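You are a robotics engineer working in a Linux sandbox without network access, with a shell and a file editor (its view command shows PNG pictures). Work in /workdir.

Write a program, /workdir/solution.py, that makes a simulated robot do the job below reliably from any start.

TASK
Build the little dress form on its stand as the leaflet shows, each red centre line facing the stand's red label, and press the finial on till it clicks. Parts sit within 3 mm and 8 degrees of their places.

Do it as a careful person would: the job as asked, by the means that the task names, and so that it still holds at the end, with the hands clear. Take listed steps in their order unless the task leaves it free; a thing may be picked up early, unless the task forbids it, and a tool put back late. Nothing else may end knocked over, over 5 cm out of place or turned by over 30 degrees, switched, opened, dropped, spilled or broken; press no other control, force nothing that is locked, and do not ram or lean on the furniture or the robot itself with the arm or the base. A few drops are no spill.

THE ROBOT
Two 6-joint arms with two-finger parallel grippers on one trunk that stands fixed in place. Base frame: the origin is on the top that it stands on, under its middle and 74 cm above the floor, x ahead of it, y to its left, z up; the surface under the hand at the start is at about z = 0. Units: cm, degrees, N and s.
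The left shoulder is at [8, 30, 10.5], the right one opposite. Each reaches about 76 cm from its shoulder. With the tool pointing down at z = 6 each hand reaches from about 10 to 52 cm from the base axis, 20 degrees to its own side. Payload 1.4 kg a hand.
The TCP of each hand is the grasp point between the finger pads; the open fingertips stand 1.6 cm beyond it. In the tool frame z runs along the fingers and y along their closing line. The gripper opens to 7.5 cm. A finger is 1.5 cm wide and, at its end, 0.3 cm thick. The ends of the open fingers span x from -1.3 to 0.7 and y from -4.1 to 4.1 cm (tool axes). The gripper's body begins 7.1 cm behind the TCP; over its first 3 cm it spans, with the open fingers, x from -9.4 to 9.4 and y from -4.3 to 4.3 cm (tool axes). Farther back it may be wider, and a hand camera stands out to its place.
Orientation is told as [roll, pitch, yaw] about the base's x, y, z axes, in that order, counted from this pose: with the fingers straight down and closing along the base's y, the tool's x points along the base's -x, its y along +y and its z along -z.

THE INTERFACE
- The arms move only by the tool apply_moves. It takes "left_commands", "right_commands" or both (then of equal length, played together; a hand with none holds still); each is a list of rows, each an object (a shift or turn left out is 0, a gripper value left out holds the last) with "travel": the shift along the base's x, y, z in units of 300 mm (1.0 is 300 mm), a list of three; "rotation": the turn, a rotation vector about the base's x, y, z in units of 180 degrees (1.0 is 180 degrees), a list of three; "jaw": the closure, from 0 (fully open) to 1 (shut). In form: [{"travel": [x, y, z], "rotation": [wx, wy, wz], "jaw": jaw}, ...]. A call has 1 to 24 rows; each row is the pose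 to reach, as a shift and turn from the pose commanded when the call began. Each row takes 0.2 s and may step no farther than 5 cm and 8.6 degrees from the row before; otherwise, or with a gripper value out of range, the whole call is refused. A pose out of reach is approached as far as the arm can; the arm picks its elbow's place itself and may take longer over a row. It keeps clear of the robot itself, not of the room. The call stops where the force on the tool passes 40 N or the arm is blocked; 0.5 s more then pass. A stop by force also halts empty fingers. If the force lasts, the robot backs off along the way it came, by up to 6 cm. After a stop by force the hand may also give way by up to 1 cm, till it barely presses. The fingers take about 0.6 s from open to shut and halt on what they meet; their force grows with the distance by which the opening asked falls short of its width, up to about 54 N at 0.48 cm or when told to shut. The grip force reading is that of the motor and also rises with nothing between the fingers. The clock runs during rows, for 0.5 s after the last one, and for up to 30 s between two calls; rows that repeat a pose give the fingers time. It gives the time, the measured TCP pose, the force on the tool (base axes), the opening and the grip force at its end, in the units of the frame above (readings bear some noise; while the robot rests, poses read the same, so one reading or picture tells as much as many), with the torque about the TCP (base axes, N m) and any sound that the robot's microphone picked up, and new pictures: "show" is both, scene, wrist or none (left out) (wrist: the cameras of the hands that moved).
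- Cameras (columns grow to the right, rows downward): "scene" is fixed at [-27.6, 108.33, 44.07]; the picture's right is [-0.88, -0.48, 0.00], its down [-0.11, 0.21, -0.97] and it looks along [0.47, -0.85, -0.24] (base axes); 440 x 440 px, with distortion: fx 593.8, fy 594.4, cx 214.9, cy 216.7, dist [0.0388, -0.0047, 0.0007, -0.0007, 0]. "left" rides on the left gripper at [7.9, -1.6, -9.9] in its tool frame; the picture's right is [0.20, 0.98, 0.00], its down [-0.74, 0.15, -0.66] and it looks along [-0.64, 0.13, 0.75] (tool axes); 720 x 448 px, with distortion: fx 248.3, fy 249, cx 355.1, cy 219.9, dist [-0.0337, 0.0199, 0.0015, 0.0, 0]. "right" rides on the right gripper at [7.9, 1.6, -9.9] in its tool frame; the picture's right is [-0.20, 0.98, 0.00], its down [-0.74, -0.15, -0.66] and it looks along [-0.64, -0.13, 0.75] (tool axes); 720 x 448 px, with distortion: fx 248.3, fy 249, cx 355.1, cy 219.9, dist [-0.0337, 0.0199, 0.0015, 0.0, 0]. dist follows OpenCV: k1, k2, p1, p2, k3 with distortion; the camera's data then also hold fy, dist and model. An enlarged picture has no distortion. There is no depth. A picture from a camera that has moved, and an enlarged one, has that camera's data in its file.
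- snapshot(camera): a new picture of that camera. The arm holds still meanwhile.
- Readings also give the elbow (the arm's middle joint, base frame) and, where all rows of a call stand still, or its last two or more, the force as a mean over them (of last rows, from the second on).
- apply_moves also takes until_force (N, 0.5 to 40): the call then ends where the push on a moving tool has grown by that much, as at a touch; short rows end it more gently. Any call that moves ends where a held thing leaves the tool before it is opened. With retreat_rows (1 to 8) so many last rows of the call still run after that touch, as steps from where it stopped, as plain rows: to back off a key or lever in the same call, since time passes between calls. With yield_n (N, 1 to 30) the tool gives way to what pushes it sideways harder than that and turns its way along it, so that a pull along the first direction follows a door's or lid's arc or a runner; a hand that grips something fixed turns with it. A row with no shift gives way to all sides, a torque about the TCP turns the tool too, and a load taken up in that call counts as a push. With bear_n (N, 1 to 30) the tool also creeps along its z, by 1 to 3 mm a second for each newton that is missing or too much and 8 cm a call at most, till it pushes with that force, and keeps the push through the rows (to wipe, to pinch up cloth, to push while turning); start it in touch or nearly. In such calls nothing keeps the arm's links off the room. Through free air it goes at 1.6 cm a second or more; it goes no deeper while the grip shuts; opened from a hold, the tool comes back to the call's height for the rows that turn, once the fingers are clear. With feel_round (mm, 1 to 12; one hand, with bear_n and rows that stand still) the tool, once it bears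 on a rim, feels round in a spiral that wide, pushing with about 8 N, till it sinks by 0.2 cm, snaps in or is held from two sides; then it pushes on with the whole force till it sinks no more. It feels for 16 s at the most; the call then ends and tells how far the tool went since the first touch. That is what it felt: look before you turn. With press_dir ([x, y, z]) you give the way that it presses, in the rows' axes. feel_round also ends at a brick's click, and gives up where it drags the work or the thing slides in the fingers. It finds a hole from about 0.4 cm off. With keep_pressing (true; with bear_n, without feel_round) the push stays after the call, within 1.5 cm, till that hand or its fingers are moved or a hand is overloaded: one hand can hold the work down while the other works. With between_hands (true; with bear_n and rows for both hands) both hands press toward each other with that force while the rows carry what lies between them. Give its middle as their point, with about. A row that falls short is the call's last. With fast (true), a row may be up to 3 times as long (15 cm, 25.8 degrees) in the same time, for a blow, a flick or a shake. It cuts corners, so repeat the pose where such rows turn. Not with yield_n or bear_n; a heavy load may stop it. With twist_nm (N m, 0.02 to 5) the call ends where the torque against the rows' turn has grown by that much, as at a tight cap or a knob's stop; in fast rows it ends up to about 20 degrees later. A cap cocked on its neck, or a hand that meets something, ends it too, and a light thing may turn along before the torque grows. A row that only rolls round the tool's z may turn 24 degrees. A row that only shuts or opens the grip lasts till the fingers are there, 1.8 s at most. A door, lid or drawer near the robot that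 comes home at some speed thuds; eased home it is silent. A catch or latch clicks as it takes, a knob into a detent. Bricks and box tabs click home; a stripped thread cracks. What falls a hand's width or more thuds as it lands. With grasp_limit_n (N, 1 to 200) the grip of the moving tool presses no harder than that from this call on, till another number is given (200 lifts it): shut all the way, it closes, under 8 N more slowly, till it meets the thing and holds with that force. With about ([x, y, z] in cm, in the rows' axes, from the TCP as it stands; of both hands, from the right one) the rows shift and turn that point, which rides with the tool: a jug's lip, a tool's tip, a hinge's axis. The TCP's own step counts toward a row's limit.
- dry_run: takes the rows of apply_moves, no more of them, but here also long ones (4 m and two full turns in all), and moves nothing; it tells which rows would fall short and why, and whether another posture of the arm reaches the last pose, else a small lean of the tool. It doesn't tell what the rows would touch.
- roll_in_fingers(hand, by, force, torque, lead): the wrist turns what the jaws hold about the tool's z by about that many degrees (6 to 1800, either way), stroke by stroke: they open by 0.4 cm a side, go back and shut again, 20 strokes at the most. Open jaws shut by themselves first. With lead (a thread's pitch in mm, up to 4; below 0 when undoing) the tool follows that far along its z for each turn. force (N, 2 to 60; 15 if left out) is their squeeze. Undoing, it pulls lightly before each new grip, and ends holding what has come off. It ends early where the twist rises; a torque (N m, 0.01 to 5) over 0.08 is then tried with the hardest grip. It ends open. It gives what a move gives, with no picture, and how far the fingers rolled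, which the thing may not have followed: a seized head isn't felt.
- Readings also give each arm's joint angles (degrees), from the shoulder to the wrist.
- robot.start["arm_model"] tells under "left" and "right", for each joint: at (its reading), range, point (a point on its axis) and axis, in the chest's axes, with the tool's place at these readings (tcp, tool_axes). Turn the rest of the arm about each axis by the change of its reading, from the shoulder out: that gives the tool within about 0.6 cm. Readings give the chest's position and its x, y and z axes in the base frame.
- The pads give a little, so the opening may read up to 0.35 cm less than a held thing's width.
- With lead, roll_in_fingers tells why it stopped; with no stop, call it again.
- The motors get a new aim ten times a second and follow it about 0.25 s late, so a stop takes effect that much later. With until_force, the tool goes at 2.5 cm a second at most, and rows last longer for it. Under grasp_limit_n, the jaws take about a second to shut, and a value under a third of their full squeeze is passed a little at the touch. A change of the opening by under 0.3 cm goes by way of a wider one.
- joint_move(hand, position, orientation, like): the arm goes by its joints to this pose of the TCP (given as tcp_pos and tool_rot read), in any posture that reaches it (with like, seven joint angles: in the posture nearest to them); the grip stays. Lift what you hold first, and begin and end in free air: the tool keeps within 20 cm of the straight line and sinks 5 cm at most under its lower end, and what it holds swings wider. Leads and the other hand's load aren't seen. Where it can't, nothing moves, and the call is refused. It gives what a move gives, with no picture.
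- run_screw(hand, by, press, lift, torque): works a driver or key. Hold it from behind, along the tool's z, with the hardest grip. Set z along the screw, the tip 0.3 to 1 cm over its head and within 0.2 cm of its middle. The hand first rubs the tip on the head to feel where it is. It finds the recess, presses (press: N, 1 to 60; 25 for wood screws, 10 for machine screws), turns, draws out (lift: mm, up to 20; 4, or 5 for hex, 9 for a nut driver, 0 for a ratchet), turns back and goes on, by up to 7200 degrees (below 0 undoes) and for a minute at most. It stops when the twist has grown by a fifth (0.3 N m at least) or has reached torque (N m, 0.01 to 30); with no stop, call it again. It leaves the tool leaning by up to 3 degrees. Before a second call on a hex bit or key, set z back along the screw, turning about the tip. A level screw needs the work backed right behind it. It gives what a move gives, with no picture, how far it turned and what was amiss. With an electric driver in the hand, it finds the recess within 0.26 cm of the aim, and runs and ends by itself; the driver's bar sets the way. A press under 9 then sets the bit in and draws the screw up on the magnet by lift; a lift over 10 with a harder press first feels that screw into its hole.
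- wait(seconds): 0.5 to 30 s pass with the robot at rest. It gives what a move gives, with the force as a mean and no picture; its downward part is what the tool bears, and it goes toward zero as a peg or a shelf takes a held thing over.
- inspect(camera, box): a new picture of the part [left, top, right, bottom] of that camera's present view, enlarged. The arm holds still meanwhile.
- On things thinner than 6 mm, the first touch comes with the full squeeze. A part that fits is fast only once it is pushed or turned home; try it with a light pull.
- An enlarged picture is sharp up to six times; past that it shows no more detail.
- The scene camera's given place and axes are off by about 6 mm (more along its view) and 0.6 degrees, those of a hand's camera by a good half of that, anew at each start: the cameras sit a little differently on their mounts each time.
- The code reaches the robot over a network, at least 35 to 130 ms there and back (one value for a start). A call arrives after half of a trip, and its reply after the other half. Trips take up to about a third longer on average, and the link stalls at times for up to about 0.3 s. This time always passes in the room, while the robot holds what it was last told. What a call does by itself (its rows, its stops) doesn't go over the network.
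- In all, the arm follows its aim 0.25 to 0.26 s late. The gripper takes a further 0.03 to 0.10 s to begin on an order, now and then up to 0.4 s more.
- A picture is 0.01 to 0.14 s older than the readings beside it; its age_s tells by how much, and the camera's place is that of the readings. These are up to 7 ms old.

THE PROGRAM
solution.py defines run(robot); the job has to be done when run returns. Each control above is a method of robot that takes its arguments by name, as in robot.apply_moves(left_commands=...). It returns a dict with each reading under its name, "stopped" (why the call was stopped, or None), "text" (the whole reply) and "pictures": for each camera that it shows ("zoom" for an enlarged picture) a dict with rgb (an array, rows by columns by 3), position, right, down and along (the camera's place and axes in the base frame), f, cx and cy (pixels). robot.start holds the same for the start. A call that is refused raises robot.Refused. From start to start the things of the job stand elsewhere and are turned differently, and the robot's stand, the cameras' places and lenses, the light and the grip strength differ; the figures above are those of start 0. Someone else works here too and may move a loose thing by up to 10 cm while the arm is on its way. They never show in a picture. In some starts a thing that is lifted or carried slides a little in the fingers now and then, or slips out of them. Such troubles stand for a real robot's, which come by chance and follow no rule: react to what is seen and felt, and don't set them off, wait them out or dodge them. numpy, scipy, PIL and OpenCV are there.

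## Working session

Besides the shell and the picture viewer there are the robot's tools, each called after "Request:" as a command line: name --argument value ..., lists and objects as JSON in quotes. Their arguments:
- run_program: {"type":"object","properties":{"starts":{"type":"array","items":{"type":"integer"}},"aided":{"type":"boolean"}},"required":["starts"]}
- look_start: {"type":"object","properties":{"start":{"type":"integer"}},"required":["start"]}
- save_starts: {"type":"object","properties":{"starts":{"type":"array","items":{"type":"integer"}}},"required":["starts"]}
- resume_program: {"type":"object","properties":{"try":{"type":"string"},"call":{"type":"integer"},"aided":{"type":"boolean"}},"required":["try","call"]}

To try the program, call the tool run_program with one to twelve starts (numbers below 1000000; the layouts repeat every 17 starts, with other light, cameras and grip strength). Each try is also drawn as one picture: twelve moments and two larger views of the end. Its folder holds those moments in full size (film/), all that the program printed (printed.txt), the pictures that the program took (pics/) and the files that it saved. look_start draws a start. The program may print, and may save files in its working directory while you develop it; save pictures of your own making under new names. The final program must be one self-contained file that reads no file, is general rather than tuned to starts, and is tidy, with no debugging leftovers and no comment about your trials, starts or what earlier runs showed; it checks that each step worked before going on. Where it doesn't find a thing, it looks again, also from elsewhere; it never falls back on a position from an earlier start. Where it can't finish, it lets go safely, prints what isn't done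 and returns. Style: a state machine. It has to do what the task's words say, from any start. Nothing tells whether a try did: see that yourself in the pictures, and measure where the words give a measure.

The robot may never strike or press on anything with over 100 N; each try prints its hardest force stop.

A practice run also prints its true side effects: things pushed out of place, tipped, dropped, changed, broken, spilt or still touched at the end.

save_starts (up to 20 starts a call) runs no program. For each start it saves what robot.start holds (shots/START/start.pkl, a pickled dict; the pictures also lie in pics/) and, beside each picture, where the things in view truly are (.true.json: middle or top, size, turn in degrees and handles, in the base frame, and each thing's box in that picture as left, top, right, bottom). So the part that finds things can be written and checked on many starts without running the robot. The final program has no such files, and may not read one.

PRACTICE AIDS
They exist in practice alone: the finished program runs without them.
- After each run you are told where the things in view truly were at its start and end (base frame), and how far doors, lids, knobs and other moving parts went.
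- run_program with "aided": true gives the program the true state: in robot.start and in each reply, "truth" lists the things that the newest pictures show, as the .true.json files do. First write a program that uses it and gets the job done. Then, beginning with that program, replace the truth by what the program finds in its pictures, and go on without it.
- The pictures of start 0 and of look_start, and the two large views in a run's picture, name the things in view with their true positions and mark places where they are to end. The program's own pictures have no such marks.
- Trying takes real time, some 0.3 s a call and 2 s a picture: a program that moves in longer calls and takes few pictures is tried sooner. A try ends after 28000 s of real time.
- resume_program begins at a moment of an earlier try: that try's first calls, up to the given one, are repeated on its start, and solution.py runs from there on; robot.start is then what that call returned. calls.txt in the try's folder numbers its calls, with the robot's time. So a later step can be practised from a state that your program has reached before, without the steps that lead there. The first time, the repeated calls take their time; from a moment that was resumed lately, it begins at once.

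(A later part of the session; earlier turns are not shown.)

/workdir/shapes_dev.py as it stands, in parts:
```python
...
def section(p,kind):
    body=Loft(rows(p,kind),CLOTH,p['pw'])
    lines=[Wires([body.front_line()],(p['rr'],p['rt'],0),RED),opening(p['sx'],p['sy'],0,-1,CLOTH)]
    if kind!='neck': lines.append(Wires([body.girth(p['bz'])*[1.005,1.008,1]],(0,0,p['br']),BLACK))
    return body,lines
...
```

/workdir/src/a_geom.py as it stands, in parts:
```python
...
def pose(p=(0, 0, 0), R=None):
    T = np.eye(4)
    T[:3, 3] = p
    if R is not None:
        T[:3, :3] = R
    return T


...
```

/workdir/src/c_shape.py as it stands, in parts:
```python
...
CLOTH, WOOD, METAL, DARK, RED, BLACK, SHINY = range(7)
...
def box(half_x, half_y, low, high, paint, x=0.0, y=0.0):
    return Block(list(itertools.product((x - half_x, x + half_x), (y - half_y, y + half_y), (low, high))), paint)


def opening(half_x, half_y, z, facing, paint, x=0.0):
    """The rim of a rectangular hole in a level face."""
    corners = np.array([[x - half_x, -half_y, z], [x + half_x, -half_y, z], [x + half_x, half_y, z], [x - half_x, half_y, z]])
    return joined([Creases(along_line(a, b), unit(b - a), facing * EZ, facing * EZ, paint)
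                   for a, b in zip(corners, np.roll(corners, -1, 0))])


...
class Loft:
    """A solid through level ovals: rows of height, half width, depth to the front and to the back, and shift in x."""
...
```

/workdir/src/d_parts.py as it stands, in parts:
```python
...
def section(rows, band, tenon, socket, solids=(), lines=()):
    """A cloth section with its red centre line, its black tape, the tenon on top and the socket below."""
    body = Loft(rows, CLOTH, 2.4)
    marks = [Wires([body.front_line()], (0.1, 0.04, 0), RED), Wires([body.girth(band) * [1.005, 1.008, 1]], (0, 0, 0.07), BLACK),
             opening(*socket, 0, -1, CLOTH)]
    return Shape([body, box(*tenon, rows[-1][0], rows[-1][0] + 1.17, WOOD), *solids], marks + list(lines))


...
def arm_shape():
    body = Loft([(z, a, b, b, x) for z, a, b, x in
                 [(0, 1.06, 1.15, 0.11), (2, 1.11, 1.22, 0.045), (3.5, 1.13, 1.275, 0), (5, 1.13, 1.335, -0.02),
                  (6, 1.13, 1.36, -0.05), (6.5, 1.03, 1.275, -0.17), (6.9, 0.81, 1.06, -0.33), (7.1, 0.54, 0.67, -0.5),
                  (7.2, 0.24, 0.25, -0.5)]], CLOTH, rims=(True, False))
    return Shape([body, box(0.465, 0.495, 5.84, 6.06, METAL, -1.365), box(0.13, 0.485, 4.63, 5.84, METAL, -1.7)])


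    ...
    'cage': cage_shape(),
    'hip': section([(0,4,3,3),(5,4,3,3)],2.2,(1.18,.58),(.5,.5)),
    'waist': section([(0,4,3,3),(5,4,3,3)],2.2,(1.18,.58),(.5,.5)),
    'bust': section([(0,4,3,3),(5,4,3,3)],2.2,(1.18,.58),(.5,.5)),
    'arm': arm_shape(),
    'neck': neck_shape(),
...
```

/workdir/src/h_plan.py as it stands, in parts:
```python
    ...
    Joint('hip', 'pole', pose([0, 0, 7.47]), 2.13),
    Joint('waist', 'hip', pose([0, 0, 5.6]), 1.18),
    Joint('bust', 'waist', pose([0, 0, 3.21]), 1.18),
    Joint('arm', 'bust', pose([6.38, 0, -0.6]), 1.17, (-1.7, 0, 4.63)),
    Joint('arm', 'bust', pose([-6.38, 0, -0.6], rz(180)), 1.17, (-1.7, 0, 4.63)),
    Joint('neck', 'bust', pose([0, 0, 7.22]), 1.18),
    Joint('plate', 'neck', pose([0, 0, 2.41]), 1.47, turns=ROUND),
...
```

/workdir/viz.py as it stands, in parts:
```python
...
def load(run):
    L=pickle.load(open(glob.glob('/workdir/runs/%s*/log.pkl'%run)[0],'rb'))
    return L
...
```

```bash
cd /workdir && cat xlib.py e3.py dev.py viz.py lay.py mont.py; python3 lay.py | head -60
```

```text
import pickle,time
np.set_printoptions(precision=2,suppress=True,linewidth=200)
NAMES=dict(hip='hip',waist='waist',bust='bust',neck='neck s',arm='arm',plate='plate',finial='finial',pole='pole',stand='small form',cage='cage')
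def kind_of(t):
    for k,n in NAMES.items():
        if n in t['name']: return k
def truth_pose(kind,t):
    off=dict(arm=[.33,0,0],hip=[0,-.13,0],bust=[0,.22,0]).get(kind,[0,0,0])
    return pose(np.r_[t['centre'][:2],max(t['foot_top_z'][0],.6) if t['foot_top_z'][0]>.3 else 0]+rz(t['yaw'])@off,rz(t['yaw']))
LOG=[]
def keep(tag,things,shots,others=()):
    LOG.append(dict(tag=tag,things=[(t.kind,t.pose,t.doubt) for t in things],others=[(t.kind,t.pose) for t in others],
      shots=[dict(pic=dict(rgb=cv2.imencode('.png',s.lens.rgb)[1],f=s.lens.f[0],fy=s.lens.f[1],cx=s.lens.centre[0],cy=s.lens.centre[1],dist=s.lens.distortion),T=s.pose,doubt=s.doubt,grey=s.grey,screens=[(x.pose,x.shape.key) for x in s.screens]) for s in shots]))
_gs=gripper_shape
def gripper_shape(*a):
    s=_gs(*a); s.key=a; return s
def dump(): pickle.dump(LOG,open('log.pkl','wb'))
def PARK(h): return pose([22,SIDE[h]*47,24],aim(SIDE[h]*20,30))
def aided_start(robot):
    rig=Rig(robot); T=robot.start['truth']; room=rig.room
    room.board=pose([t['centre'][:2]+[0] for t in T if 'board' in t['name']][0])
    for t in T:
        k=kind_of(t)
        if k: room.things.append(Thing(k,SHAPES[k],truth_pose(k,t),spread([.01,.01,2],[.15,.15,.01])))
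        if k=='pole': room.things.append(Thing('holder',SHAPES['holder'],truth_pose(k,t),spread([.01,.01,2],[.15,.15,.01])))
    y=room.board[1,3]
    for h,a in rig.arms.items():
        print(h,a.find_fingers(robot.start['pictures'][h]),difference(a.model.eye,a.model.mount)[3:])
        a.grey=-.15; a.snapshot(); a.slide(lifted(a.tool@pose(R=ry(-20)),5),3); a.travel(PARK(h))
    for h,a in rig.arms.items():
        sg=SIDE[h]
        for p,hd,t in (([32,y+sg*14,17],-sg*20,16),([27,y+sg*10,24],-sg*60,32),([36,y+sg*12,16],-sg*110,16),([28,y+sg*8,18],sg*10,25)):
            G=pose(p,aim(hd,t))
            if a.can_reach(G): a.travel(G); a.snapshot()
        print(h,len(a.model.sightings),a.model.errors)
        a.travel(PARK(h))
    return rig
def tr(rig,kind): return [(t['centre'],t['yaw'],t['tilt'],t['foot_top_z']) for t in rig.readings['truth'] if kind_of(t)==kind]
def show(T): return '%s yaw %.1f lean %.1f'%(T[:3,3],yaw_of(T),lean_of(T))
def pick(rig,P,part,leg):
    a=leg.arm; rise=P.rise(part)
    a.open_to(opening_for(leg.width)); assert a.travel(lifted(part.pose@leg.grip,rise)); rig.pause()
    s=a.snapshot(); z=a.zoom(carry(part.pose,part.shape.skin))
    part.doubt=spread([.05,.05,3] if part.kind!='pole' else [1,1,3],[.3,.3,.02]); keep('pre',[part],[s,z],[t for t in rig.room.things if t is not part])
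    fit([part],[z],rig.room.things); print(' pre',part.kind,show(part.pose),support(part,[z],rig.room.things),tr(rig,part.kind))
    G=a.tool@inverse(z.pose@inverse(a.model.eye))@part.pose@leg.grip
    a.slide(lifted(G,1.2)); a.settle(lifted(G,1.2),.1); a.slide(G,.6); a.settle(G,.06)
    print(' at',difference(a.tool,G)[3:],rig.readings[a.hand+'_force'])
    a.open_to(0); print(' gap',a.gap,leg.width,rig.readings[a.hand+'_grasp_force'],rig.readings[a.hand+'_force'])
    rig.room.things.remove(part); a.load=part.moved(inverse(leg.grip)); a.slide(lifted(a.tool,rise),1.0)
    print(' lifted gap',a.gap,rig.readings[a.hand+'_force'])
def run(robot):
    try: body(robot)
    finally: dump()
def body(robot):
    rig=aided_start(robot); P=Planner(rig); room=rig.room
    for kind in ['pole','finial','plate','neck','waist','hip','bust','cage','arm']:
        part=[t for t in room.things if t.kind==kind][-1]; home=part.pose
        poses,widths,dis=grips(kind); best=None
        for a in rig.arms.values():
            c=np.maximum(strain(a,part.pose@poses),strain(a,lifted(part.pose@poses,P.rise(part))))+dis
            for g in np.argsort(c)[:30]:
                if np.isfinite(c[g]) and P.can_handle(a,part,part.pose,poses[g],widths[g],P.rise(part)):
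                    if best is None or c[g]<best[0]: best=(c[g],Leg(a,poses[g],widths[g],None,False))
                    break
        leg=best[1]; a=leg.arm; o=rig.arms[OTHER[a.hand]]; sg=SIDE[a.hand]; print(kind,a.hand,show(leg.grip))
        pick(rig,P,part,leg); home=part.pose
        up=a.tool
        for hd,tl,ohd,otl in ((-sg*45,30,sg*60,50),(-sg*60,85,sg*70,60),(-sg*20,80,sg*45,70)):
            G=pose([30,0,24],aim(hd,tl)); G=shifted(G,np.array([32,sg*2,22 if tl<50 else 27])-carry(G@a.load.pose,part.shape.middle))
            if not a.can_reach(G): print('no reach',hd,tl); continue
            o.travel(PARK(o.hand)); 
            if not a.travel(G): print('no way'); continue
            held=a.carried(); pts=carry(held.pose,held.shape.skin[::5]); room.things.append(held)
            V=P.viewpoint(o,pts,None if tl>50 else carry(G,a.model.eye[:3,3]),a,[G],0 if tl>50 else 15,[held])
            ok=V is not None and o.travel(V); room.things.remove(held)
            if not ok: print('no view'); continue
            rig.pause(); a.snapshot(); o.snapshot(); Z=[a.zoom(pts),o.zoom(pts)]
            held=a.carried(); held.doubt=spread(3,.25); fit([held],Z); keep('held',[held],Z)
            new=inverse(Z[0].pose@inverse(a.model.eye))@held.pose; d=difference(new,a.load.pose); a.load.pose=new
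            print('  held',np.degrees(d[:3]),d[3:],support(held,Z),a.gap)
            if tl>50:
                m=np.array([-1.7,0,5]) if kind=='arm' else np.zeros(3)
                keep('under',[held],[o.zoom(carry(held.pose,m+np.array([[1.6,0,0],[-1.6,0,0],[0,1,0],[0,-1,0],[0,0,1.]])))])
        o.travel(PARK(o.hand)); G=home@inverse(a.load.pose)
        assert a.travel(lifted(G,P.rise(part))); a.settle(lifted(G,2.6),.04,5); print(' down',a.slide(lifted(G,-.1),.5,until_force=15),rig.readings[a.hand+'_force'],difference(a.tool,G)[3:])
        a.open_to(opening_for(leg.width)); a.load=None; a.slide(lifted(a.tool,P.rise(part))); room.things.append(part); a.snapshot(); print(' left',tr(rig,kind))
        a.travel(PARK(a.hand))
import glob,pickle,time,sys,os
for _f in sorted(glob.glob('/workdir/src/[a-y]_*.py')): exec(compile(open(_f).read(),_f,'exec'))
np.set_printoptions(precision=2,suppress=True,linewidth=200)
def read_pose(rd,h): return pose(rd[h+'_tcp_pos'],Rotation.from_euler('xyz',rd[h+'_tool_rot'],degrees=True).as_matrix()@FINGERS_DOWN)
from dev import *
from mont import mont
def draw(shot,things,others=(),zoom=1,col=None,sup=True):
    im=np.ascontiguousarray(shot.lens.rgb[...,::-1])
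    if zoom!=1: im=cv2.resize(im,None,fx=zoom,fy=zoom,interpolation=cv2.INTER_CUBIC)
    for tr in trace_all(things,[shot],others,0.1):
        for u,s in zip(shot.project(tr.P),tr.support()):
            u=(u+.5)*zoom-.5
            cv2.circle(im,(int(u[0]*16),int(u[1]*16)),16,col or ((0,255,0) if s>.4 else (255,0,255)),-1,cv2.LINE_AA,4)
    return im
def fit_dims(make,p,groups,fixed=(),sched=(.4,.3,.2,.15,.1,.1,.08,.06),reg=1.,cams=True):
    """groups: dicts T, doubt, shots, arg; make(p,*arg)"""
    from scipy.spatial import cKDTree
    keys=[k for k in p if k not in fixed]; p0=dict(p); p=dict(p); n=len(keys)
    for g in groups:
        g.setdefault('T0',g['T'])
        for s in g['shots']: s.T0=getattr(s,'T0',s.pose)
    for reach in sched:
        cache={}; items=[]; m=n; pri=[np.eye(n)*reg*100]; back=[np.array([p0[k]-p[k] for k in keys])]
        for g in groups:
            gs=m; m+=6; pri.append(np.linalg.inv(g['doubt'])); back.append(difference(g['T0'],g['T']))
            g['slot']=gs
            for shot in g['shots']:
                arg=getattr(shot,'arg',())
                if arg not in cache: cache[arg]=(make(p,*arg),[make({**p,k:p[k]+.004},*arg) for k in keys])
                S,Sd=cache[arg]; th=Thing('',S,g['T']); eye=carry(inverse(g['T']),shot.eye)
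                shot.slot=m; m+=6; pri.append(np.linalg.inv(shot.doubt)); back.append(difference(shot.T0,shot.pose))
                js=[];O=[]
                for ei,edge in enumerate(S.edges):
                    P,N,rim=edge.outline(eye)
                    if not len(P): continue
                    k=~S.hides(P,eye)&shot.sees(carry(g['T'],P),g.get('others',())); P,N,rim=P[k],N[k],rim[k]
                    if not len(P): continue
                    cols=[]
                    for S2 in Sd:
                        P2,N2,_=S2.edges[ei].outline(eye)
                        if not len(P2): cols.append(np.zeros(len(P))); continue
                        _,idx=cKDTree(np.c_[P2,N2*.3]).query(np.c_[P,N*.3]); cols.append(np.clip(((P2[idx]-P)*(N+N2[idx])/2).sum(1)/.004,-3,3))
                    js.append(np.array(cols).T.reshape(len(P),n)); O.append((carry(g['T'],P),N@g['T'][:3,:3].T,np.full(len(P),edge.paint),rim))
                if not O: continue
                tr=Trace(shot,th,[np.concatenate(a) for a in zip(*O)],reach)
                items.append((tr,np.c_[np.concatenate(js),tr.slopes(th),-tr.slopes(shot)],np.r_[np.arange(n),gs+np.arange(6),shot.slot+np.arange(6)]))
        from scipy.linalg import block_diag
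        Pm=block_diag(*pri); b=Pm@np.concatenate(back); d=np.zeros(m)
        for width in reach*np.array([1.2,1,.8,.65,.5,.4,.3,.3]):
            H=Pm.copy(); r=b.copy()
            for tr,J,ix in items:
                goal,w=tr.pull(J@d[ix],width); H[np.ix_(ix,ix)]+=(J.T*w)@J; r[ix]+=(J.T*w)@goal
            d=np.linalg.solve(H,r)
        for k,v in zip(keys,d): p[k]+=v
        for g in groups:
            g['T']=nudged(g['T'],d[g['slot']:g['slot']+6])
            for s in g['shots']: s.pose=nudged(s.pose,d[s.slot:s.slot+6])
    res=[];ww=[]
    for t,J,ix in items:
        goal,w=t.pull(J@d[ix],.08); res.append(goal-J@d[ix]); ww.append(w)
    res,ww=np.concatenate(res),np.concatenate(ww); print('rms %.4f'%np.sqrt((res**2*ww).sum()/ww.sum()),end=' ')
    print('support %.2f'%np.concatenate([t.support() for t,_,_ in items]).mean(),len(items),' '.join('%s=%.3f'%kv for kv in p.items()))
    return p
def load(run):
    L=pickle.load(open(glob.glob('/workdir/runs/%s*/log.pkl'%run)[0],'rb'))
    return L
def unpack(l):
    S=[]
    for s in l['shots']:
        pic=dict(s['pic']); pic['rgb']=cv2.imdecode(pic['rgb'],1)
        S.append(Shot(Lens(pic),s['T'],s['doubt'],[Thing('g',gripper_shape(*k),T) for T,k in s['screens']],s['grey']))
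    return [Thing(k,SHAPES[k],T,d) for k,T,d in l['things']],S,[Thing(k,SHAPES[k],T) for k,T in l['others']]
import json,glob,pickle
import numpy as np, cv2
ims=[]
for s in range(17):
    T={}
    for c in ['scene','left','right']:
        for t in json.load(open(f'shots/{s}/pics/000_{c}.true.json'))['things']:
            T[(t['name'],tuple(t['centre']))]=t
    st=pickle.load(open(f'shots/{s}/start.pkl','rb'))
    print('---',s, st['pictures']['scene']['position'], st['left_tcp_pos'], st['right_tcp_pos'])
    im=np.full((560,400,3),255,np.uint8)
    def P(x,y): return (int((x+5)*5),int(280-y*4.5*1))
    for k,t in sorted(T.items()):
        print('  ',t['name'].ljust(20),t['centre'],t['size'],t['yaw'],t['tilt'],t['foot_top_z'], {a:b for a,b in t.items() if a not in('name','centre','size','yaw','tilt','foot_top_z','box')} or '')
import cv2,sys,numpy as np,glob
def mont(files,out,cols=3,w=640,flip=True):
    ims=[]
    for f in files:
        m=cv2.imread(f) if isinstance(f,str) else f
        if flip: m=m[::-1,::-1]
        h=int(w*0.625)
        s=min(w/m.shape[1],h/m.shape[0])
        m=cv2.resize(m,None,fx=s,fy=s,interpolation=cv2.INTER_AREA if s<1 else cv2.INTER_CUBIC)
        c=np.zeros((h,w,3),np.uint8); c[:m.shape[0],:m.shape[1]]=m[:h,:w]
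        if isinstance(f,str): cv2.putText(c,f.split('/')[-1][:-4],(5,15),0,0.5,(0,255,255),1)
        ims.append(c)
    while len(ims)%cols: ims.append(np.zeros_like(ims[0]))
    cv2.imwrite(out,np.vstack([np.hstack(ims[i:i+cols]) for i in range(0,len(ims),cols)]))
if __name__=='__main__':
    mont(sys.argv[4:],sys.argv[1],int(sys.argv[2]),int(sys.argv[3]))
--- 0 [-27.6  108.33  44.07] [39.8, 29.63, 12.43] [39.61, -29.64, 12.46]
   blue project board   [35.6, -2.0, 1.4] [68.0, 38.0, 2.8] -90.0 0 [0.0, 2.8] 
   bust section         [34.6, 23.6, 4.8] [10.2, 5.8, 8.4] -16.0 0 [0.6, 9.0] 
   dress form leaflet   [65.4, -2.0, 13.3] [42.0, 19.3, 26.5] -90.0 0 [0.0, 26.5] 
   form arm             [33.8, 37.1, 3.6] [3.0, 2.7, 7.2] 0.0 0 [0.0, 7.2] 
   form arm             [52.2, -21.3, 4.2] [3.0, 2.7, 7.2] -79.0 0 [0.6, 7.8] 
   hip section          [46.6, -8.8, 4.0] [9.0, 5.7, 6.8] -180.0 0 [0.6, 7.4] 
   neck plate           [19.7, -15.8, 1.0] [3.0, 3.0, 0.8] 92.0 0 [0.6, 1.4] 
   neck section         [37.6, -31.8, 2.5] [3.3, 2.8, 3.9] -88.0 0 [0.6, 4.5] 
   skirt cage           [30.0, 9.1, 2.1] [8.8, 5.6, 3.1] -16.0 0 [0.5, 3.6] 
   small form stand     [31.6, -2.0, 2.6] [11.6, 9.3, 4.0] -90.0 0 [0.6, 4.6] 
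   square form pole     [45.6, 11.0, 5.4] [1.8, 1.8, 9.6] -90.0 0 [0.6, 10.2] 
   waist section        [8.8, -10.3, 2.2] [7.3, 4.8, 4.4] -83.0 0 [0.0, 4.4] 
   wooden finial        [49.0, -34.2, 2.1] [2.3, 2.3, 3.0] -135.0 0 [0.6, 3.6] 
--- 1 [-45.53 106.4   45.49] [39.93, 29.6, 11.41] [39.61, -29.7, 12.13]
   blue project board   [35.6, 18.0, 1.4] [68.0, 38.0, 2.8] -90.0 0 [0.0, 2.8] 
   bust section         [45.3, 19.0, 4.8] [10.2, 5.8, 8.4] -166.0 0 [0.6, 9.0] 
   dress form leaflet   [65.6, 16.4, 13.3] [42.0, 19.3, 26.5] -90.0 0 [0.0, 26.5] 
   form arm             [19.3, 50.0, 4.2] [3.0, 2.7, 7.2] 136.0 0 [0.6, 7.8] 
   form arm             [24.2, -20.8, 3.6] [3.0, 2.7, 7.2] 100.0 0 [0.0, 7.2] 
   hip section          [42.3, -16.5, 4.0] [9.0, 5.7, 6.8] -103.0 8 [-0.1, 8.0] 
   neck plate           [17.2, -5.4, 1.0] [3.0, 3.0, 0.8] 39.0 0 [0.6, 1.4] 
   neck section         [32.2, 31.7, 2.5] [3.3, 2.8, 3.9] 29.0 0 [0.6, 4.5] 
   skirt cage           [19.0, 35.7, 2.1] [8.8, 5.6, 3.1] -25.0 0 [0.5, 3.6] 
   small form stand     [31.6, 18.0, 2.6] [11.6, 9.3, 4.0] -90.0 0 [0.6, 4.6] 
   square form pole     [45.6, 31.0, 5.4] [1.8, 1.8, 9.6] -90.0 0 [0.6, 10.2] 
   waist section        [38.1, 43.4, 2.8] [7.3, 4.8, 4.4] -58.0 0 [0.6, 5.0] 
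   wooden finial        [28.7, -12.4, 2.1] [2.3, 2.3, 3.0] -167.0 0 [0.6, 3.6] 
--- 2 [  7.61 -80.1   34.01] [25.0, 48.74, 11.15] [39.85, -29.62, 11.82]
   blue project board   [35.6, 8.0, 1.4] [68.0, 38.0, 2.8] -90.0 0 [0.0, 2.8] 
   bust section         [19.9, 35.7, 4.8] [10.2, 5.8, 8.4] 70.0 0 [0.6, 9.0] 
   form arm             [47.2, 2.0, 4.2] [3.0, 2.7, 7.2] -167.0 0 [0.6, 7.8] 
   form arm             [52.0, 30.0, 4.2] [3.0, 2.7, 7.2] -52.0 0 [0.6, 7.8] 
   hip section          [47.1, -24.3, 4.0] [9.0, 5.7, 6.8] 159.0 0 [0.6, 7.4] 
   neck plate           [32.3, -24.0, 1.0] [3.0, 3.0, 0.8] -48.0 0 [0.6, 1.4] 
   neck section         [24.1, -18.8, 2.5] [3.3, 2.8, 3.9] -120.0 0 [0.6, 4.5] 
   skirt cage           [48.2, 13.8, 2.1] [8.8, 5.6, 3.1] -98.0 0 [0.5, 3.6] 
   small form stand     [31.6, 8.0, 2.6] [11.6, 9.3, 4.0] -90.0 0 [0.6, 4.6] 
   square form pole     [45.6, 21.0, 5.4] [1.8, 1.8, 9.6] -90.0 0 [0.6, 10.2] 
   waist section        [44.9, 39.6, 2.8] [7.3, 4.8, 4.4] -89.0 0 [0.6, 5.0] 
   wooden finial        [40.7, 9.8, 2.1] [2.3, 2.3, 3.0] -11.0 0 [0.6, 3.6] 
--- 3 [ -62.87 -118.3    76.06] [39.87, 29.62, 11.11] [39.86, -29.62, 11.91]
   blue project board   [35.6, 8.0, 1.4] [68.0, 38.0, 2.8] -90.0 0 [0.0, 2.8] 
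   bust section         [40.6, 35.7, 4.8] [10.2, 5.8, 8.4] -89.0 0 [0.6, 9.0] 
   dress form leaflet   [65.4, 8.0, 13.3] [42.0, 19.3, 26.5] -90.0 0 [0.0, 26.5] 
   form arm             [27.0, -29.8, 3.6] [3.0, 2.7, 7.2] 24.0 0 [0.0, 7.2] 
   form arm             [35.4, 17.4, 4.2] [3.0, 2.7, 7.2] -65.0 0 [0.6, 7.8] 
   hip section          [49.1, -18.9, 4.0] [9.0, 5.7, 6.8] 121.0 0 [0.6, 7.4] 
   neck plate           [41.1, -2.2, 1.0] [3.0, 3.0, 0.8] -103.0 0 [0.6, 1.4] 
   neck section         [48.8, 11.7, 2.5] [3.3, 2.8, 3.9] 19.0 0 [0.6, 4.5] 
   skirt cage           [18.7, 39.1, 2.1] [8.8, 5.6, 3.1] 54.0 0 [0.5, 3.6] 
   small form stand     [31.6, 8.0, 2.6] [11.6, 9.3, 4.0] -90.0 0 [0.6, 4.6] 
   square form pole     [45.6, 21.0, 5.4] [1.8, 1.8, 9.6] -90.0 0 [0.6, 10.2] 
   waist section        [32.0, 26.5, 2.8] [7.3, 4.8, 4.4] -129.0 0 [0.6, 5.0] 
   wooden finial        [39.0, -8.3, 2.1] [2.3, 2.3, 3.0] 45.0 0 [0.6, 3.6] 
--- 4 [ -0.32  28.5  133.13] [39.88, 29.62, 10.88] [39.92, -29.6, 11.66]
   blue project board   [35.6, 8.0, 1.4] [68.0, 38.0, 2.8] -90.0 0 [0.0, 2.8] 
   bust section         [49.7, 34.2, 4.8] [10.2, 5.8, 8.4] 84.0 0 [0.6, 9.0] 
   dress form leaflet   [65.4, 8.0, 13.3] [42.0, 19.3, 26.5] -90.0 0 [0.0, 26.5] 
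   form arm             [30.6, 46.2, 3.6] [3.0, 2.7, 7.2] -136.0 0 [0.0, 7.2] Traceback (most recent call last):
  File "/workdir/lay.py", line 10, in <module>
    print('---',s, st['pictures']['scene']['position'], st['left_tcp_pos'], st['right_tcp_pos'])
    ~~~~~^^^^^^^^^^^^^^^^^^^^^^^^^^^^^^^^^^^^^^^^^^^^^^^^^^^^^^^^^^^^^^^^^^^^^^^^^^^^^^^^^^^^^^^
BrokenPipeError: [Errno 32] Broken pipe
```

View /workdir/start0/pics/000_scene.png

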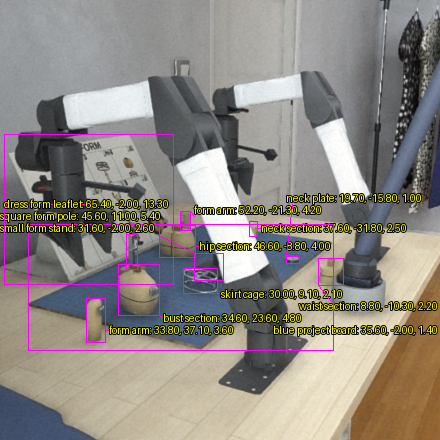

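```bash
cd /workdir && cat shots/3/pics/*left.true.json | head -80; ls shots/3/pics; ls runs/010_start3 | head; head -c 1500 runs/010_start3/calls.txt
```

```text
{"time_s": 0.0, "things": [{"name": "square form pole", "centre": [45.6, 21.0, 5.4], "size": [1.8, 1.8, 9.6], "yaw": -90.0, "tilt": 0, "foot_top_z": [0.6, 10.2], "box": [202, 187, 255, 255]}, {"name": "skirt cage", "centre": [18.7, 39.1, 2.1], "size": [8.8, 5.6, 3.1], "yaw": 54.0, "tilt": 0, "foot_top_z": [0.5, 3.6]}, {"name": "hip section", "centre": [49.1, -18.9, 4.0], "size": [9.0, 5.7, 6.8], "yaw": 121.0, "tilt": 0, "foot_top_z": [0.6, 7.4]}, {"name": "waist section", "centre": [32.0, 26.5, 2.8], "size": [7.3, 4.8, 4.4], "yaw": -129.0, "tilt": 0, "foot_top_z": [0.6, 5.0], "box": [283, -9, 387, 85]}, {"name": "bust section", "centre": [40.6, 35.7, 4.8], "size": [10.2, 5.8, 8.4], "yaw": -89.0, "tilt": 0, "foot_top_z": [0.6, 9.0], "box": [363, 145, 495, 234]}, {"name": "neck section", "centre": [48.8, 11.7, 2.5], "size": [3.3, 2.8, 3.9], "yaw": 19.0, "tilt": 0, "foot_top_z": [0.6, 4.5], "box": [129, 176, 178, 215]}, {"name": "form arm", "centre": [27.0, -29.8, 3.6], "size": [3.0, 2.7, 7.2], "yaw": 24.0, "tilt": 0, "foot_top_z": [0.0, 7.2]}, {"name": "form arm", "centre": [35.4, 17.4, 4.2], "size": [3.0, 2.7, 7.2], "yaw": -65.0, "tilt": 0, "foot_top_z": [0.6, 7.8], "box": [111, 17, 216, 81]}, {"name": "neck plate", "centre": [41.1, -2.2, 1.0], "size": [3.0, 3.0, 0.8], "yaw": -103.0, "tilt": 0, "foot_top_z": [0.6, 1.4]}, {"name": "wooden finial", "centre": [39.0, -8.3, 2.1], "size": [2.3, 2.3, 3.0], "yaw": 45.0, "tilt": 0, "foot_top_z": [0.6, 3.6]}, {"name": "blue project board", "centre": [35.6, 8.0, 1.4], "size": [68.0, 38.0, 2.8], "yaw": -90.0, "tilt": 0, "foot_top_z": [0.0, 2.8], "box": [-48, -32, 597, 276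]}, {"name": "small form stand", "centre": [31.6, 8.0, 2.6], "size": [11.6, 9.3, 4.0], "yaw": -90.0, "tilt": 0, "foot_top_z": [0.6, 4.6], "box": [-48, -32, 139, 32]}, {"name": "dress form leaflet", "centre": [65.4, 8.0, 13.3], "size": [42.0, 19.3, 26.5], "yaw": -90.0, "tilt": 0, "foot_top_z": [0.0, 26.5], "box": [-50, 207, 322, 475]}]}000_left.json
000_left.png
000_left.true.json
000_right.json
000_right.png
000_right.true.json
000_scene.json
000_scene.png
000_scene.true.json
calls.txt
film
film.png
log.pkl
pics
printed.txt
solution.py
1 0.1 s snapshot
2 1.4 s apply_moves
3 4.6 s apply_moves
4 4.8 s snapshot
5 6.0 s apply_moves
6 9.2 s apply_moves
7 12.4 s apply_moves
8 12.5 s snapshot
9 15.2 s apply_moves
10 15.3 s snapshot
11 18.4 s apply_moves
12 18.5 s snapshot
13 23.8 s apply_moves
14 23.8 s snapshot
15 28.2 s apply_moves
16 33.0 s apply_moves
17 33.0 s snapshot
18 35.7 s apply_moves
19 35.8 s snapshot
20 39.5 s apply_moves
21 39.5 s snapshot
22 44.2 s apply_moves
23 45.6 s apply_moves
24 50.1 s apply_moves
25 51.3 s wait
26 51.4 s snapshot
27 51.5 s inspect
28 52.7 s apply_moves
29 53.5 s apply_moves
30 54.2 s apply_moves
31 55.0 s apply_moves
32 56.2 s apply_moves
33 57.0 s apply_moves
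34 57.7 s apply_moves
35 58.5 s apply_moves
36 59.9 s apply_moves
37 61.5 s apply_moves
38 62.2 s apply_moves
39 65.4 s apply_moves
40 70.1 s apply_moves
41 71.2 s wait
42 71.3 s snapshot
43 71.5 s snapshot
44 71.6 s inspect
45 71.7 s inspect
46 76.0 s apply_moves
47 79.6 s apply_moves
48 84.7 s apply_moves
49 85.8 s wait
50 85.8 s snapshot
51 86.0 s snapshot
52 86.1 s inspect
53 86.2 s inspect
54 86.3 s inspect
55 91.1 s apply_moves
56 93.9 s apply_moves
57 99.0 s apply_moves
58 100.1 s wait
59 100.2 s snapshot
60 100.3 s snapshot
61 100.4 s inspect
62 100.5 s inspect
63 100.7 s inspect
64 105.3 s apply_moves
65 109.8 s apply_moves
66 111.0 s apply_moves
67 111.8 s apply_moves
68 112.5 s apply_moves
69 113.3 s apply_moves
70 114.1 s apply_moves
71 115.8 s apply_moves
72 117.2 s apply_moves
73 118.4 s apply_moves
74 11
```

```bash
cd /workdir && python3 - <<'E'
import re
s=open('src/d_parts.py').read()
a=s.index("    'hip': section("); b=s.index("    'arm': arm_shape()")
s=s[:a]+"""    'hip': section([(0, 4.31, 2.67, 2.75), (0.56, 4.43, 2.72, 2.88), (1.13, 4.49, 2.73, 2.98), (2.25, 4.49, 2.69, 3.04),
                    (2.81, 4.48, 2.67, 3.06), (3.38, 4.43, 2.62, 3.03), (3.94, 4.3, 2.57, 2.88), (4.5, 4.13, 2.53, 2.71),
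                    (5.06, 3.9, 2.47, 2.53), (5.63, 3.66, 2.39, 2.36)], 2.21, (1.18, 0.575), (0.525, 0.525)),
    'waist': section([(0, 3.66, 2.39, 2.36), (0.55, 3.46, 2.33, 2.23), (1.06, 3.26, 2.26, 2.11), (1.61, 3.17, 2.22, 2.06),
                      (2.16, 3.21, 2.26, 2.09), (2.67, 3.3, 2.33, 2.15), (3.22, 3.41, 2.42, 2.21)],
                     1.61, (1.18, 0.575), (1.225, 0.625)),
    'bust': section([(0, 3.41, 2.41, 2.21), (0.73, 3.59, 2.7, 2.3), (1.45, 3.78, 3.0, 2.38), (2.03, 3.88, 3.23, 2.45),
                     (2.61, 3.99, 3.36, 2.49), (3.19, 4.1, 3.31, 2.51), (3.77, 4.2, 3.03, 2.51), (4.35, 4.26, 2.77, 2.5),
                     (4.93, 4.31, 2.43, 2.39), (5.44, 4.34, 2.15, 2.27), (5.95, 4.02, 1.89, 2.05), (6.38, 3.36, 1.68, 1.81),
                     (6.82, 2.32, 1.5, 1.56), (7.25, 1.58, 1.38, 1.39)], 2.72, (0.67, 0.43), (1.225, 0.625),
                    [box(0.42, 0.793, 4.06, 5.205, METAL, x) for x in (-4.68, 4.68)],
                    [opening(0.192, 0.55, 5.205, 1, METAL, x) for x in (-4.67, 4.67)]),
"""+s[b:]
s=s.replace("Loft(rows, CLOTH, 2.4)","Loft(rows, CLOTH, 2.43)").replace("(0.1, 0.04, 0)","(0.095, 0.03, 0)").replace("(0, 0, 0.07)","(0, 0, 0.085)")
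open('src/d_parts.py','w').write(s)
s=open('src/h_plan.py').read()
s=s.replace("pose([0, 0, 5.6])","pose([0, 0, 5.63])").replace("pose([0, 0, 3.21]), 1.18","pose([0, 0, 3.22]), 1.18").replace("6.38, 0, -0.6]","6.37, 0, -0.63]").replace("pose([0, 0, 7.22])","pose([0, 0, 7.25])")
open('src/h_plan.py','w').write(s)
E
cat shapes_dev.py; grep -n "sound\|heard" -r runs/010_start3/printed.txt | head; python3 - <<'E'
import pickle
s=pickle.load(open('/workdir/shots/3/start.pkl','rb')); print(s.keys()); print(s['text'] if 'text' in s else '')
E
tail -30 runs/010_start3/printed.txt; tail -2 runs/010_start3/calls.txt; ls runs/010_start3/pics | tail -5
```

```text
from dev import *
ZS=dict(hip=[0,.1,.2,.3,.4,.5,.6,.7,.8,.9,1],waist=[0,.17,.33,.5,.67,.83,1],bust=[0,.1,.2,.28,.36,.44,.52,.6,.68,.75,.82,.88,.94,1],neck=[0,.12,.3,.6,1])
def rows(p,kind): return [(z*p['h'],p['a%d'%i],p['f%d'%i],p['b%d'%i] if kind!='neck' else p['f%d'%i]) for i,z in enumerate(ZS[kind])]
def section(p,kind):
    body=Loft(rows(p,kind),CLOTH,p['pw'])
    lines=[Wires([body.front_line()],(p['rr'],p['rt'],0),RED),opening(p['sx'],p['sy'],0,-1,CLOTH)]
    if kind!='neck': lines.append(Wires([body.girth(p['bz'])*[1.005,1.008,1]],(0,0,p['br']),BLACK))
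    return body,lines
def hip(p):
    b,l=section(p,'hip'); return Shape([b,box(p['tx'],p['ty'],p['h'],p['top'],WOOD)],l)
def waist(p):
    b,l=section(p,'waist'); return Shape([b,box(p['tx'],p['ty'],p['h'],p['top'],WOOD)],l)
def bust(p):
    b,l=section(p,'bust'); S=[b,box(p['tx'],p['ty'],p['h'],p['top'],WOOD)]
    for s in(-1,1):
        S.append(box(p['lx'],p['ly'],p['l0'],p['l1'],METAL,s*p['lc'])); l.append(opening(p['ox'],p['oy'],p['l1'],1,METAL,s*p['oc']))
    return Shape(S,l)
def neck(p):
    b,l=section(p,'neck')
    return Shape([b,turned([(p['h'],p['r']),(p['top']-p['c'],p['r']),(p['top'],p['r2'])],METAL,(False,True))],l)
AZ=[0,.8,2,3.5,5,6,6.5,6.9,7.1,7.2]
def arm(p):
    b=Loft([(z,p['a%d'%i],p['b%d'%i],p['b%d'%i],p.get('x%d'%i,0)) for i,z in enumerate(AZ)],CLOTH,rims=(True,False))
    return Shape([b,box((p['hx']-.9)/2,p['hy'],p['h0'],p['h1'],METAL,-(p['hx']+.9)/2),box(p['tx'],p['ty'],p['t0'],p['h0'],METAL,-p['tc'])])
def plate(p): return Shape([turned([(0,p['r']),(p['h'],p['r'])],METAL)],[bore(p['o'],p['h'],1,METAL),bore(p['o'],0,-1,METAL)])
def finial(p): return Shape([turned([(0,p['r0'])]+[(p['z%d'%i],p['r%d'%i]) for i in range(1,8)],WOOD,(True,False))],[bore(p['o'],0,-1,WOOD)])
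def pole(p): return Shape([box(p['w'],p['w'],0,p['c0'],METAL),box(p['c'],p['c'],p['c0'],p['c1'],METAL),box(p['u'],p['u'],p['c1'],p['top'],METAL)])
def holder(p): return Shape([box(p['x'],p['y'],0,p['h'],WOOD)],[opening(p['o'],p['o'],p['h'],1,WOOD)])
def stand(p):
    return Shape([Loft([(0,p['a0'],p['b0'],p['b0']),(p['z1'],p['a1'],p['b1'],p['b1']),(p['z2'],p['a2'],p['b2'],p['b2'])],DARK,p['pw'],rims=(True,False)),box(p['s'],p['s'],p['z2'],p['top'],DARK)],[opening(p['o'],p['o'],p['top'],1,DARK),box(p['lx'],p['ly'],p['lz']-.01,p['lz'],RED,0,p['lc']).edges[0]])
def cage(p):
    t=np.linspace(0,2*np.pi,17); lo=np.c_[p['a0']*np.cos(t),p['b0']*np.sin(t),0*t+p['z0']]; hi=np.c_[p['a1']*np.cos(t),p['b1']*np.sin(t),0*t+p['z1']]
    return Shape([box(p['hub'],p['hub'],p['h0'],p['h1'],METAL)],[opening(p['o'],p['o'],p['h1'],1,METAL),opening(p['o'],p['o'],p['h0'],-1,METAL),Wires([lo,hi],p['r'],SHINY),Wires([[lo[i],hi[i]] for i in range(0,16,2)],p['r2'],METAL),Wires([[[0,0,p['sz']],[*hi[i,:2],p['sz']]] for i in range(0,16,4)],p['r3'],SHINY)],bulk=[Loft([(0,4.4,2.8,2.8),(3.1,4.3,2.7,2.7)],METAL)])
import json
INIT=json.load(open('/workdir/init.json'))
dict_keys(['stopped', 'text', 'clock', 'left_tcp_pos', 'left_tool_rot', 'left_force', 'left_wrist_torque', 'left_finger_gap', 'left_grasp_force', 'left_joint angles', 'left_elbow', 'right_tcp_pos', 'right_tool_rot', 'right_force', 'right_wrist_torque', 'right_finger_gap', 'right_grasp_force', 'right_joint angles', 'right_elbow', 'chest position', 'chest axes', 'pictures', 'arm_model'])
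clock: 0.0
left_tcp_pos: [39.87, 29.62, 11.11]
left_tool_rot: [-0.4, 1.0, 0.0]
left_force: [-0.5, 0.6, 0.2]
left_wrist_torque: [0.03, 0.01, -0.01]
left_finger_gap: 7.5
left_grasp_force: 0.1
left_joint angles: [0.4, 25.7, 0.0, 76.3, 79.0, 89.5, 0.4]
left_elbow: [19.41, 29.9, 34.29]
right_tcp_pos: [39.86, -29.62, 11.91]
right_tool_rot: [0.4, 1.8, 0.0]
right_force: [-0.4, -0.1, 0.0]
right_wrist_torque: [-0.03, 0.02, 0.01]
right_finger_gap: 7.5
right_grasp_force: 0.1
right_joint angles: [0.4, 26.6, 0.0, 73.3, 81.9, 89.6, 0.4]
right_elbow: [19.8, -29.91, 34.1]
chest position: [0.0, -0.01, 10.49]
chest axes: [[1.0, 0.0, 0.0], [0.0, 1.0, 0.0], [0.0, 0.0, 1.0]]
bust left [-0.   -0.29  9.01] yaw 90.0 lean 170.0
 pre bust [41.02 35.72  0.61] yaw -88.5 lean 0.0 (np.float64(0.7588794451848653), 694) [([40.6, 35.7, 4.8], -88.0, 0, [0.6, 9.0])]
 at [-0.03  0.03 -0.01] [0.7, 0.5, 1.8]
 gap 1.33 1.34 50.2 [0.2, -0.8, 3.6]
 lifted gap 1.33 [-2.5, -0.7, -2.4]
  held [0.21 0.22 0.01] [ 0.11 -0.    0.13] (np.float64(0.6791447806739698), 1112) 1.33
  held [ 0.01  0.26 -0.01] [-0.01  0.01  0.05] (np.float64(0.7218025655088387), 1151) 1.33
  held [-0.06 -0.38  0.06] [-0.01  0.01 -0.02] (np.float64(0.6898458250328431), 1134) 1.33
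 down None [1.5, 0.1, -0.1] [ 0.19 -0.1   0.15]
 left [([40.7, 35.6, 4.8], -89.0, 0, [0.6, 9.0])]
cage left [-0.28 -0.    3.17] yaw 0.0 lean 170.0
 pre cage [18.7  39.13  0.62] yaw 53.6 lean 0.0 (np.float64(0.7582154959179774), 754) [([18.7, 39.1, 2.1], 54.0, 0, [0.5, 3.6])]
 at [ 0.   -0.01  0.02] [0.8, 0.3, 0.8]
 gap 5.41 5.4 50.0 [0.7, 0.5, 1.5]
 lifted gap 5.41 [-0.1, 0.4, -0.7]
  held [ 0.27 -0.61 -0.07] [-0.09  0.02 -0.13] (np.float64(0.650032353313025), 1244) 5.41
  held [ 0.11  0.09 -0.11] [-0.02 -0.04  0.08] (np.float64(0.59598830506354), 1349) 5.41
  held [ 0.07 -0.18  0.18] [ 0.01 -0.   -0.02] (np.float64(0.5702549142485963), 1348) 5.41
 down None [0.8, 0.2, 3.4] [-0.08 -0.02 -0.01]
 left [([18.7, 39.0, 2.1], 54.0, 0, [0.5, 3.6])]
arm left [-0.43 -0.    5.58] yaw 0.0 lean 170.0
 pre arm [35.55 17.09  0.6 ] yaw -64.9 lean 0.0 (np.float64(0.969838070695632), 243) [([27.0, -29.8, 3.6], 24.0, 0, [0.0, 7.2]), ([35.4, 17.4, 4.2], -65.0, 0, [0.6, 7.8])]
 at [-0.03  0.04 -0.21] [-3.3, 0.9, -0.8]
 gap 2.52 2.7034420654263327 50.1 [0.1, -0.6, -0.6]
 lifted gap 2.52 [0.1, -0.7, -0.9]
  held [ 0.48  0.04 -0.79] [ 0.03 -0.01 -0.23] (np.float64(0.8083296497179099), 351) 2.52
  held [-0.05  0.12 -0.14] [-0.05  0.01  0.08] (np.float64(0.9201898674707353), 410) 2.52
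  held [-0.09 -0.06  0.68] [-0.    0.01 -0.  ] (np.float64(0.9143225032955572), 373) 2.52
 down None [0.2, 0.2, 0.7] [ 0.09 -0.06  0.35]
 left [([27.0, -29.8, 3.6], 24.0, 0, [0.0, 7.2]), ([35.5, 17.5, 4.2], -65.0, 0, [0.6, 7.8])]
490 750.6 s snapshot
491 754.8 s apply_moves
527_zoom.png
528_zoom.json
528_zoom.png
540_left.json
540_left.png
```

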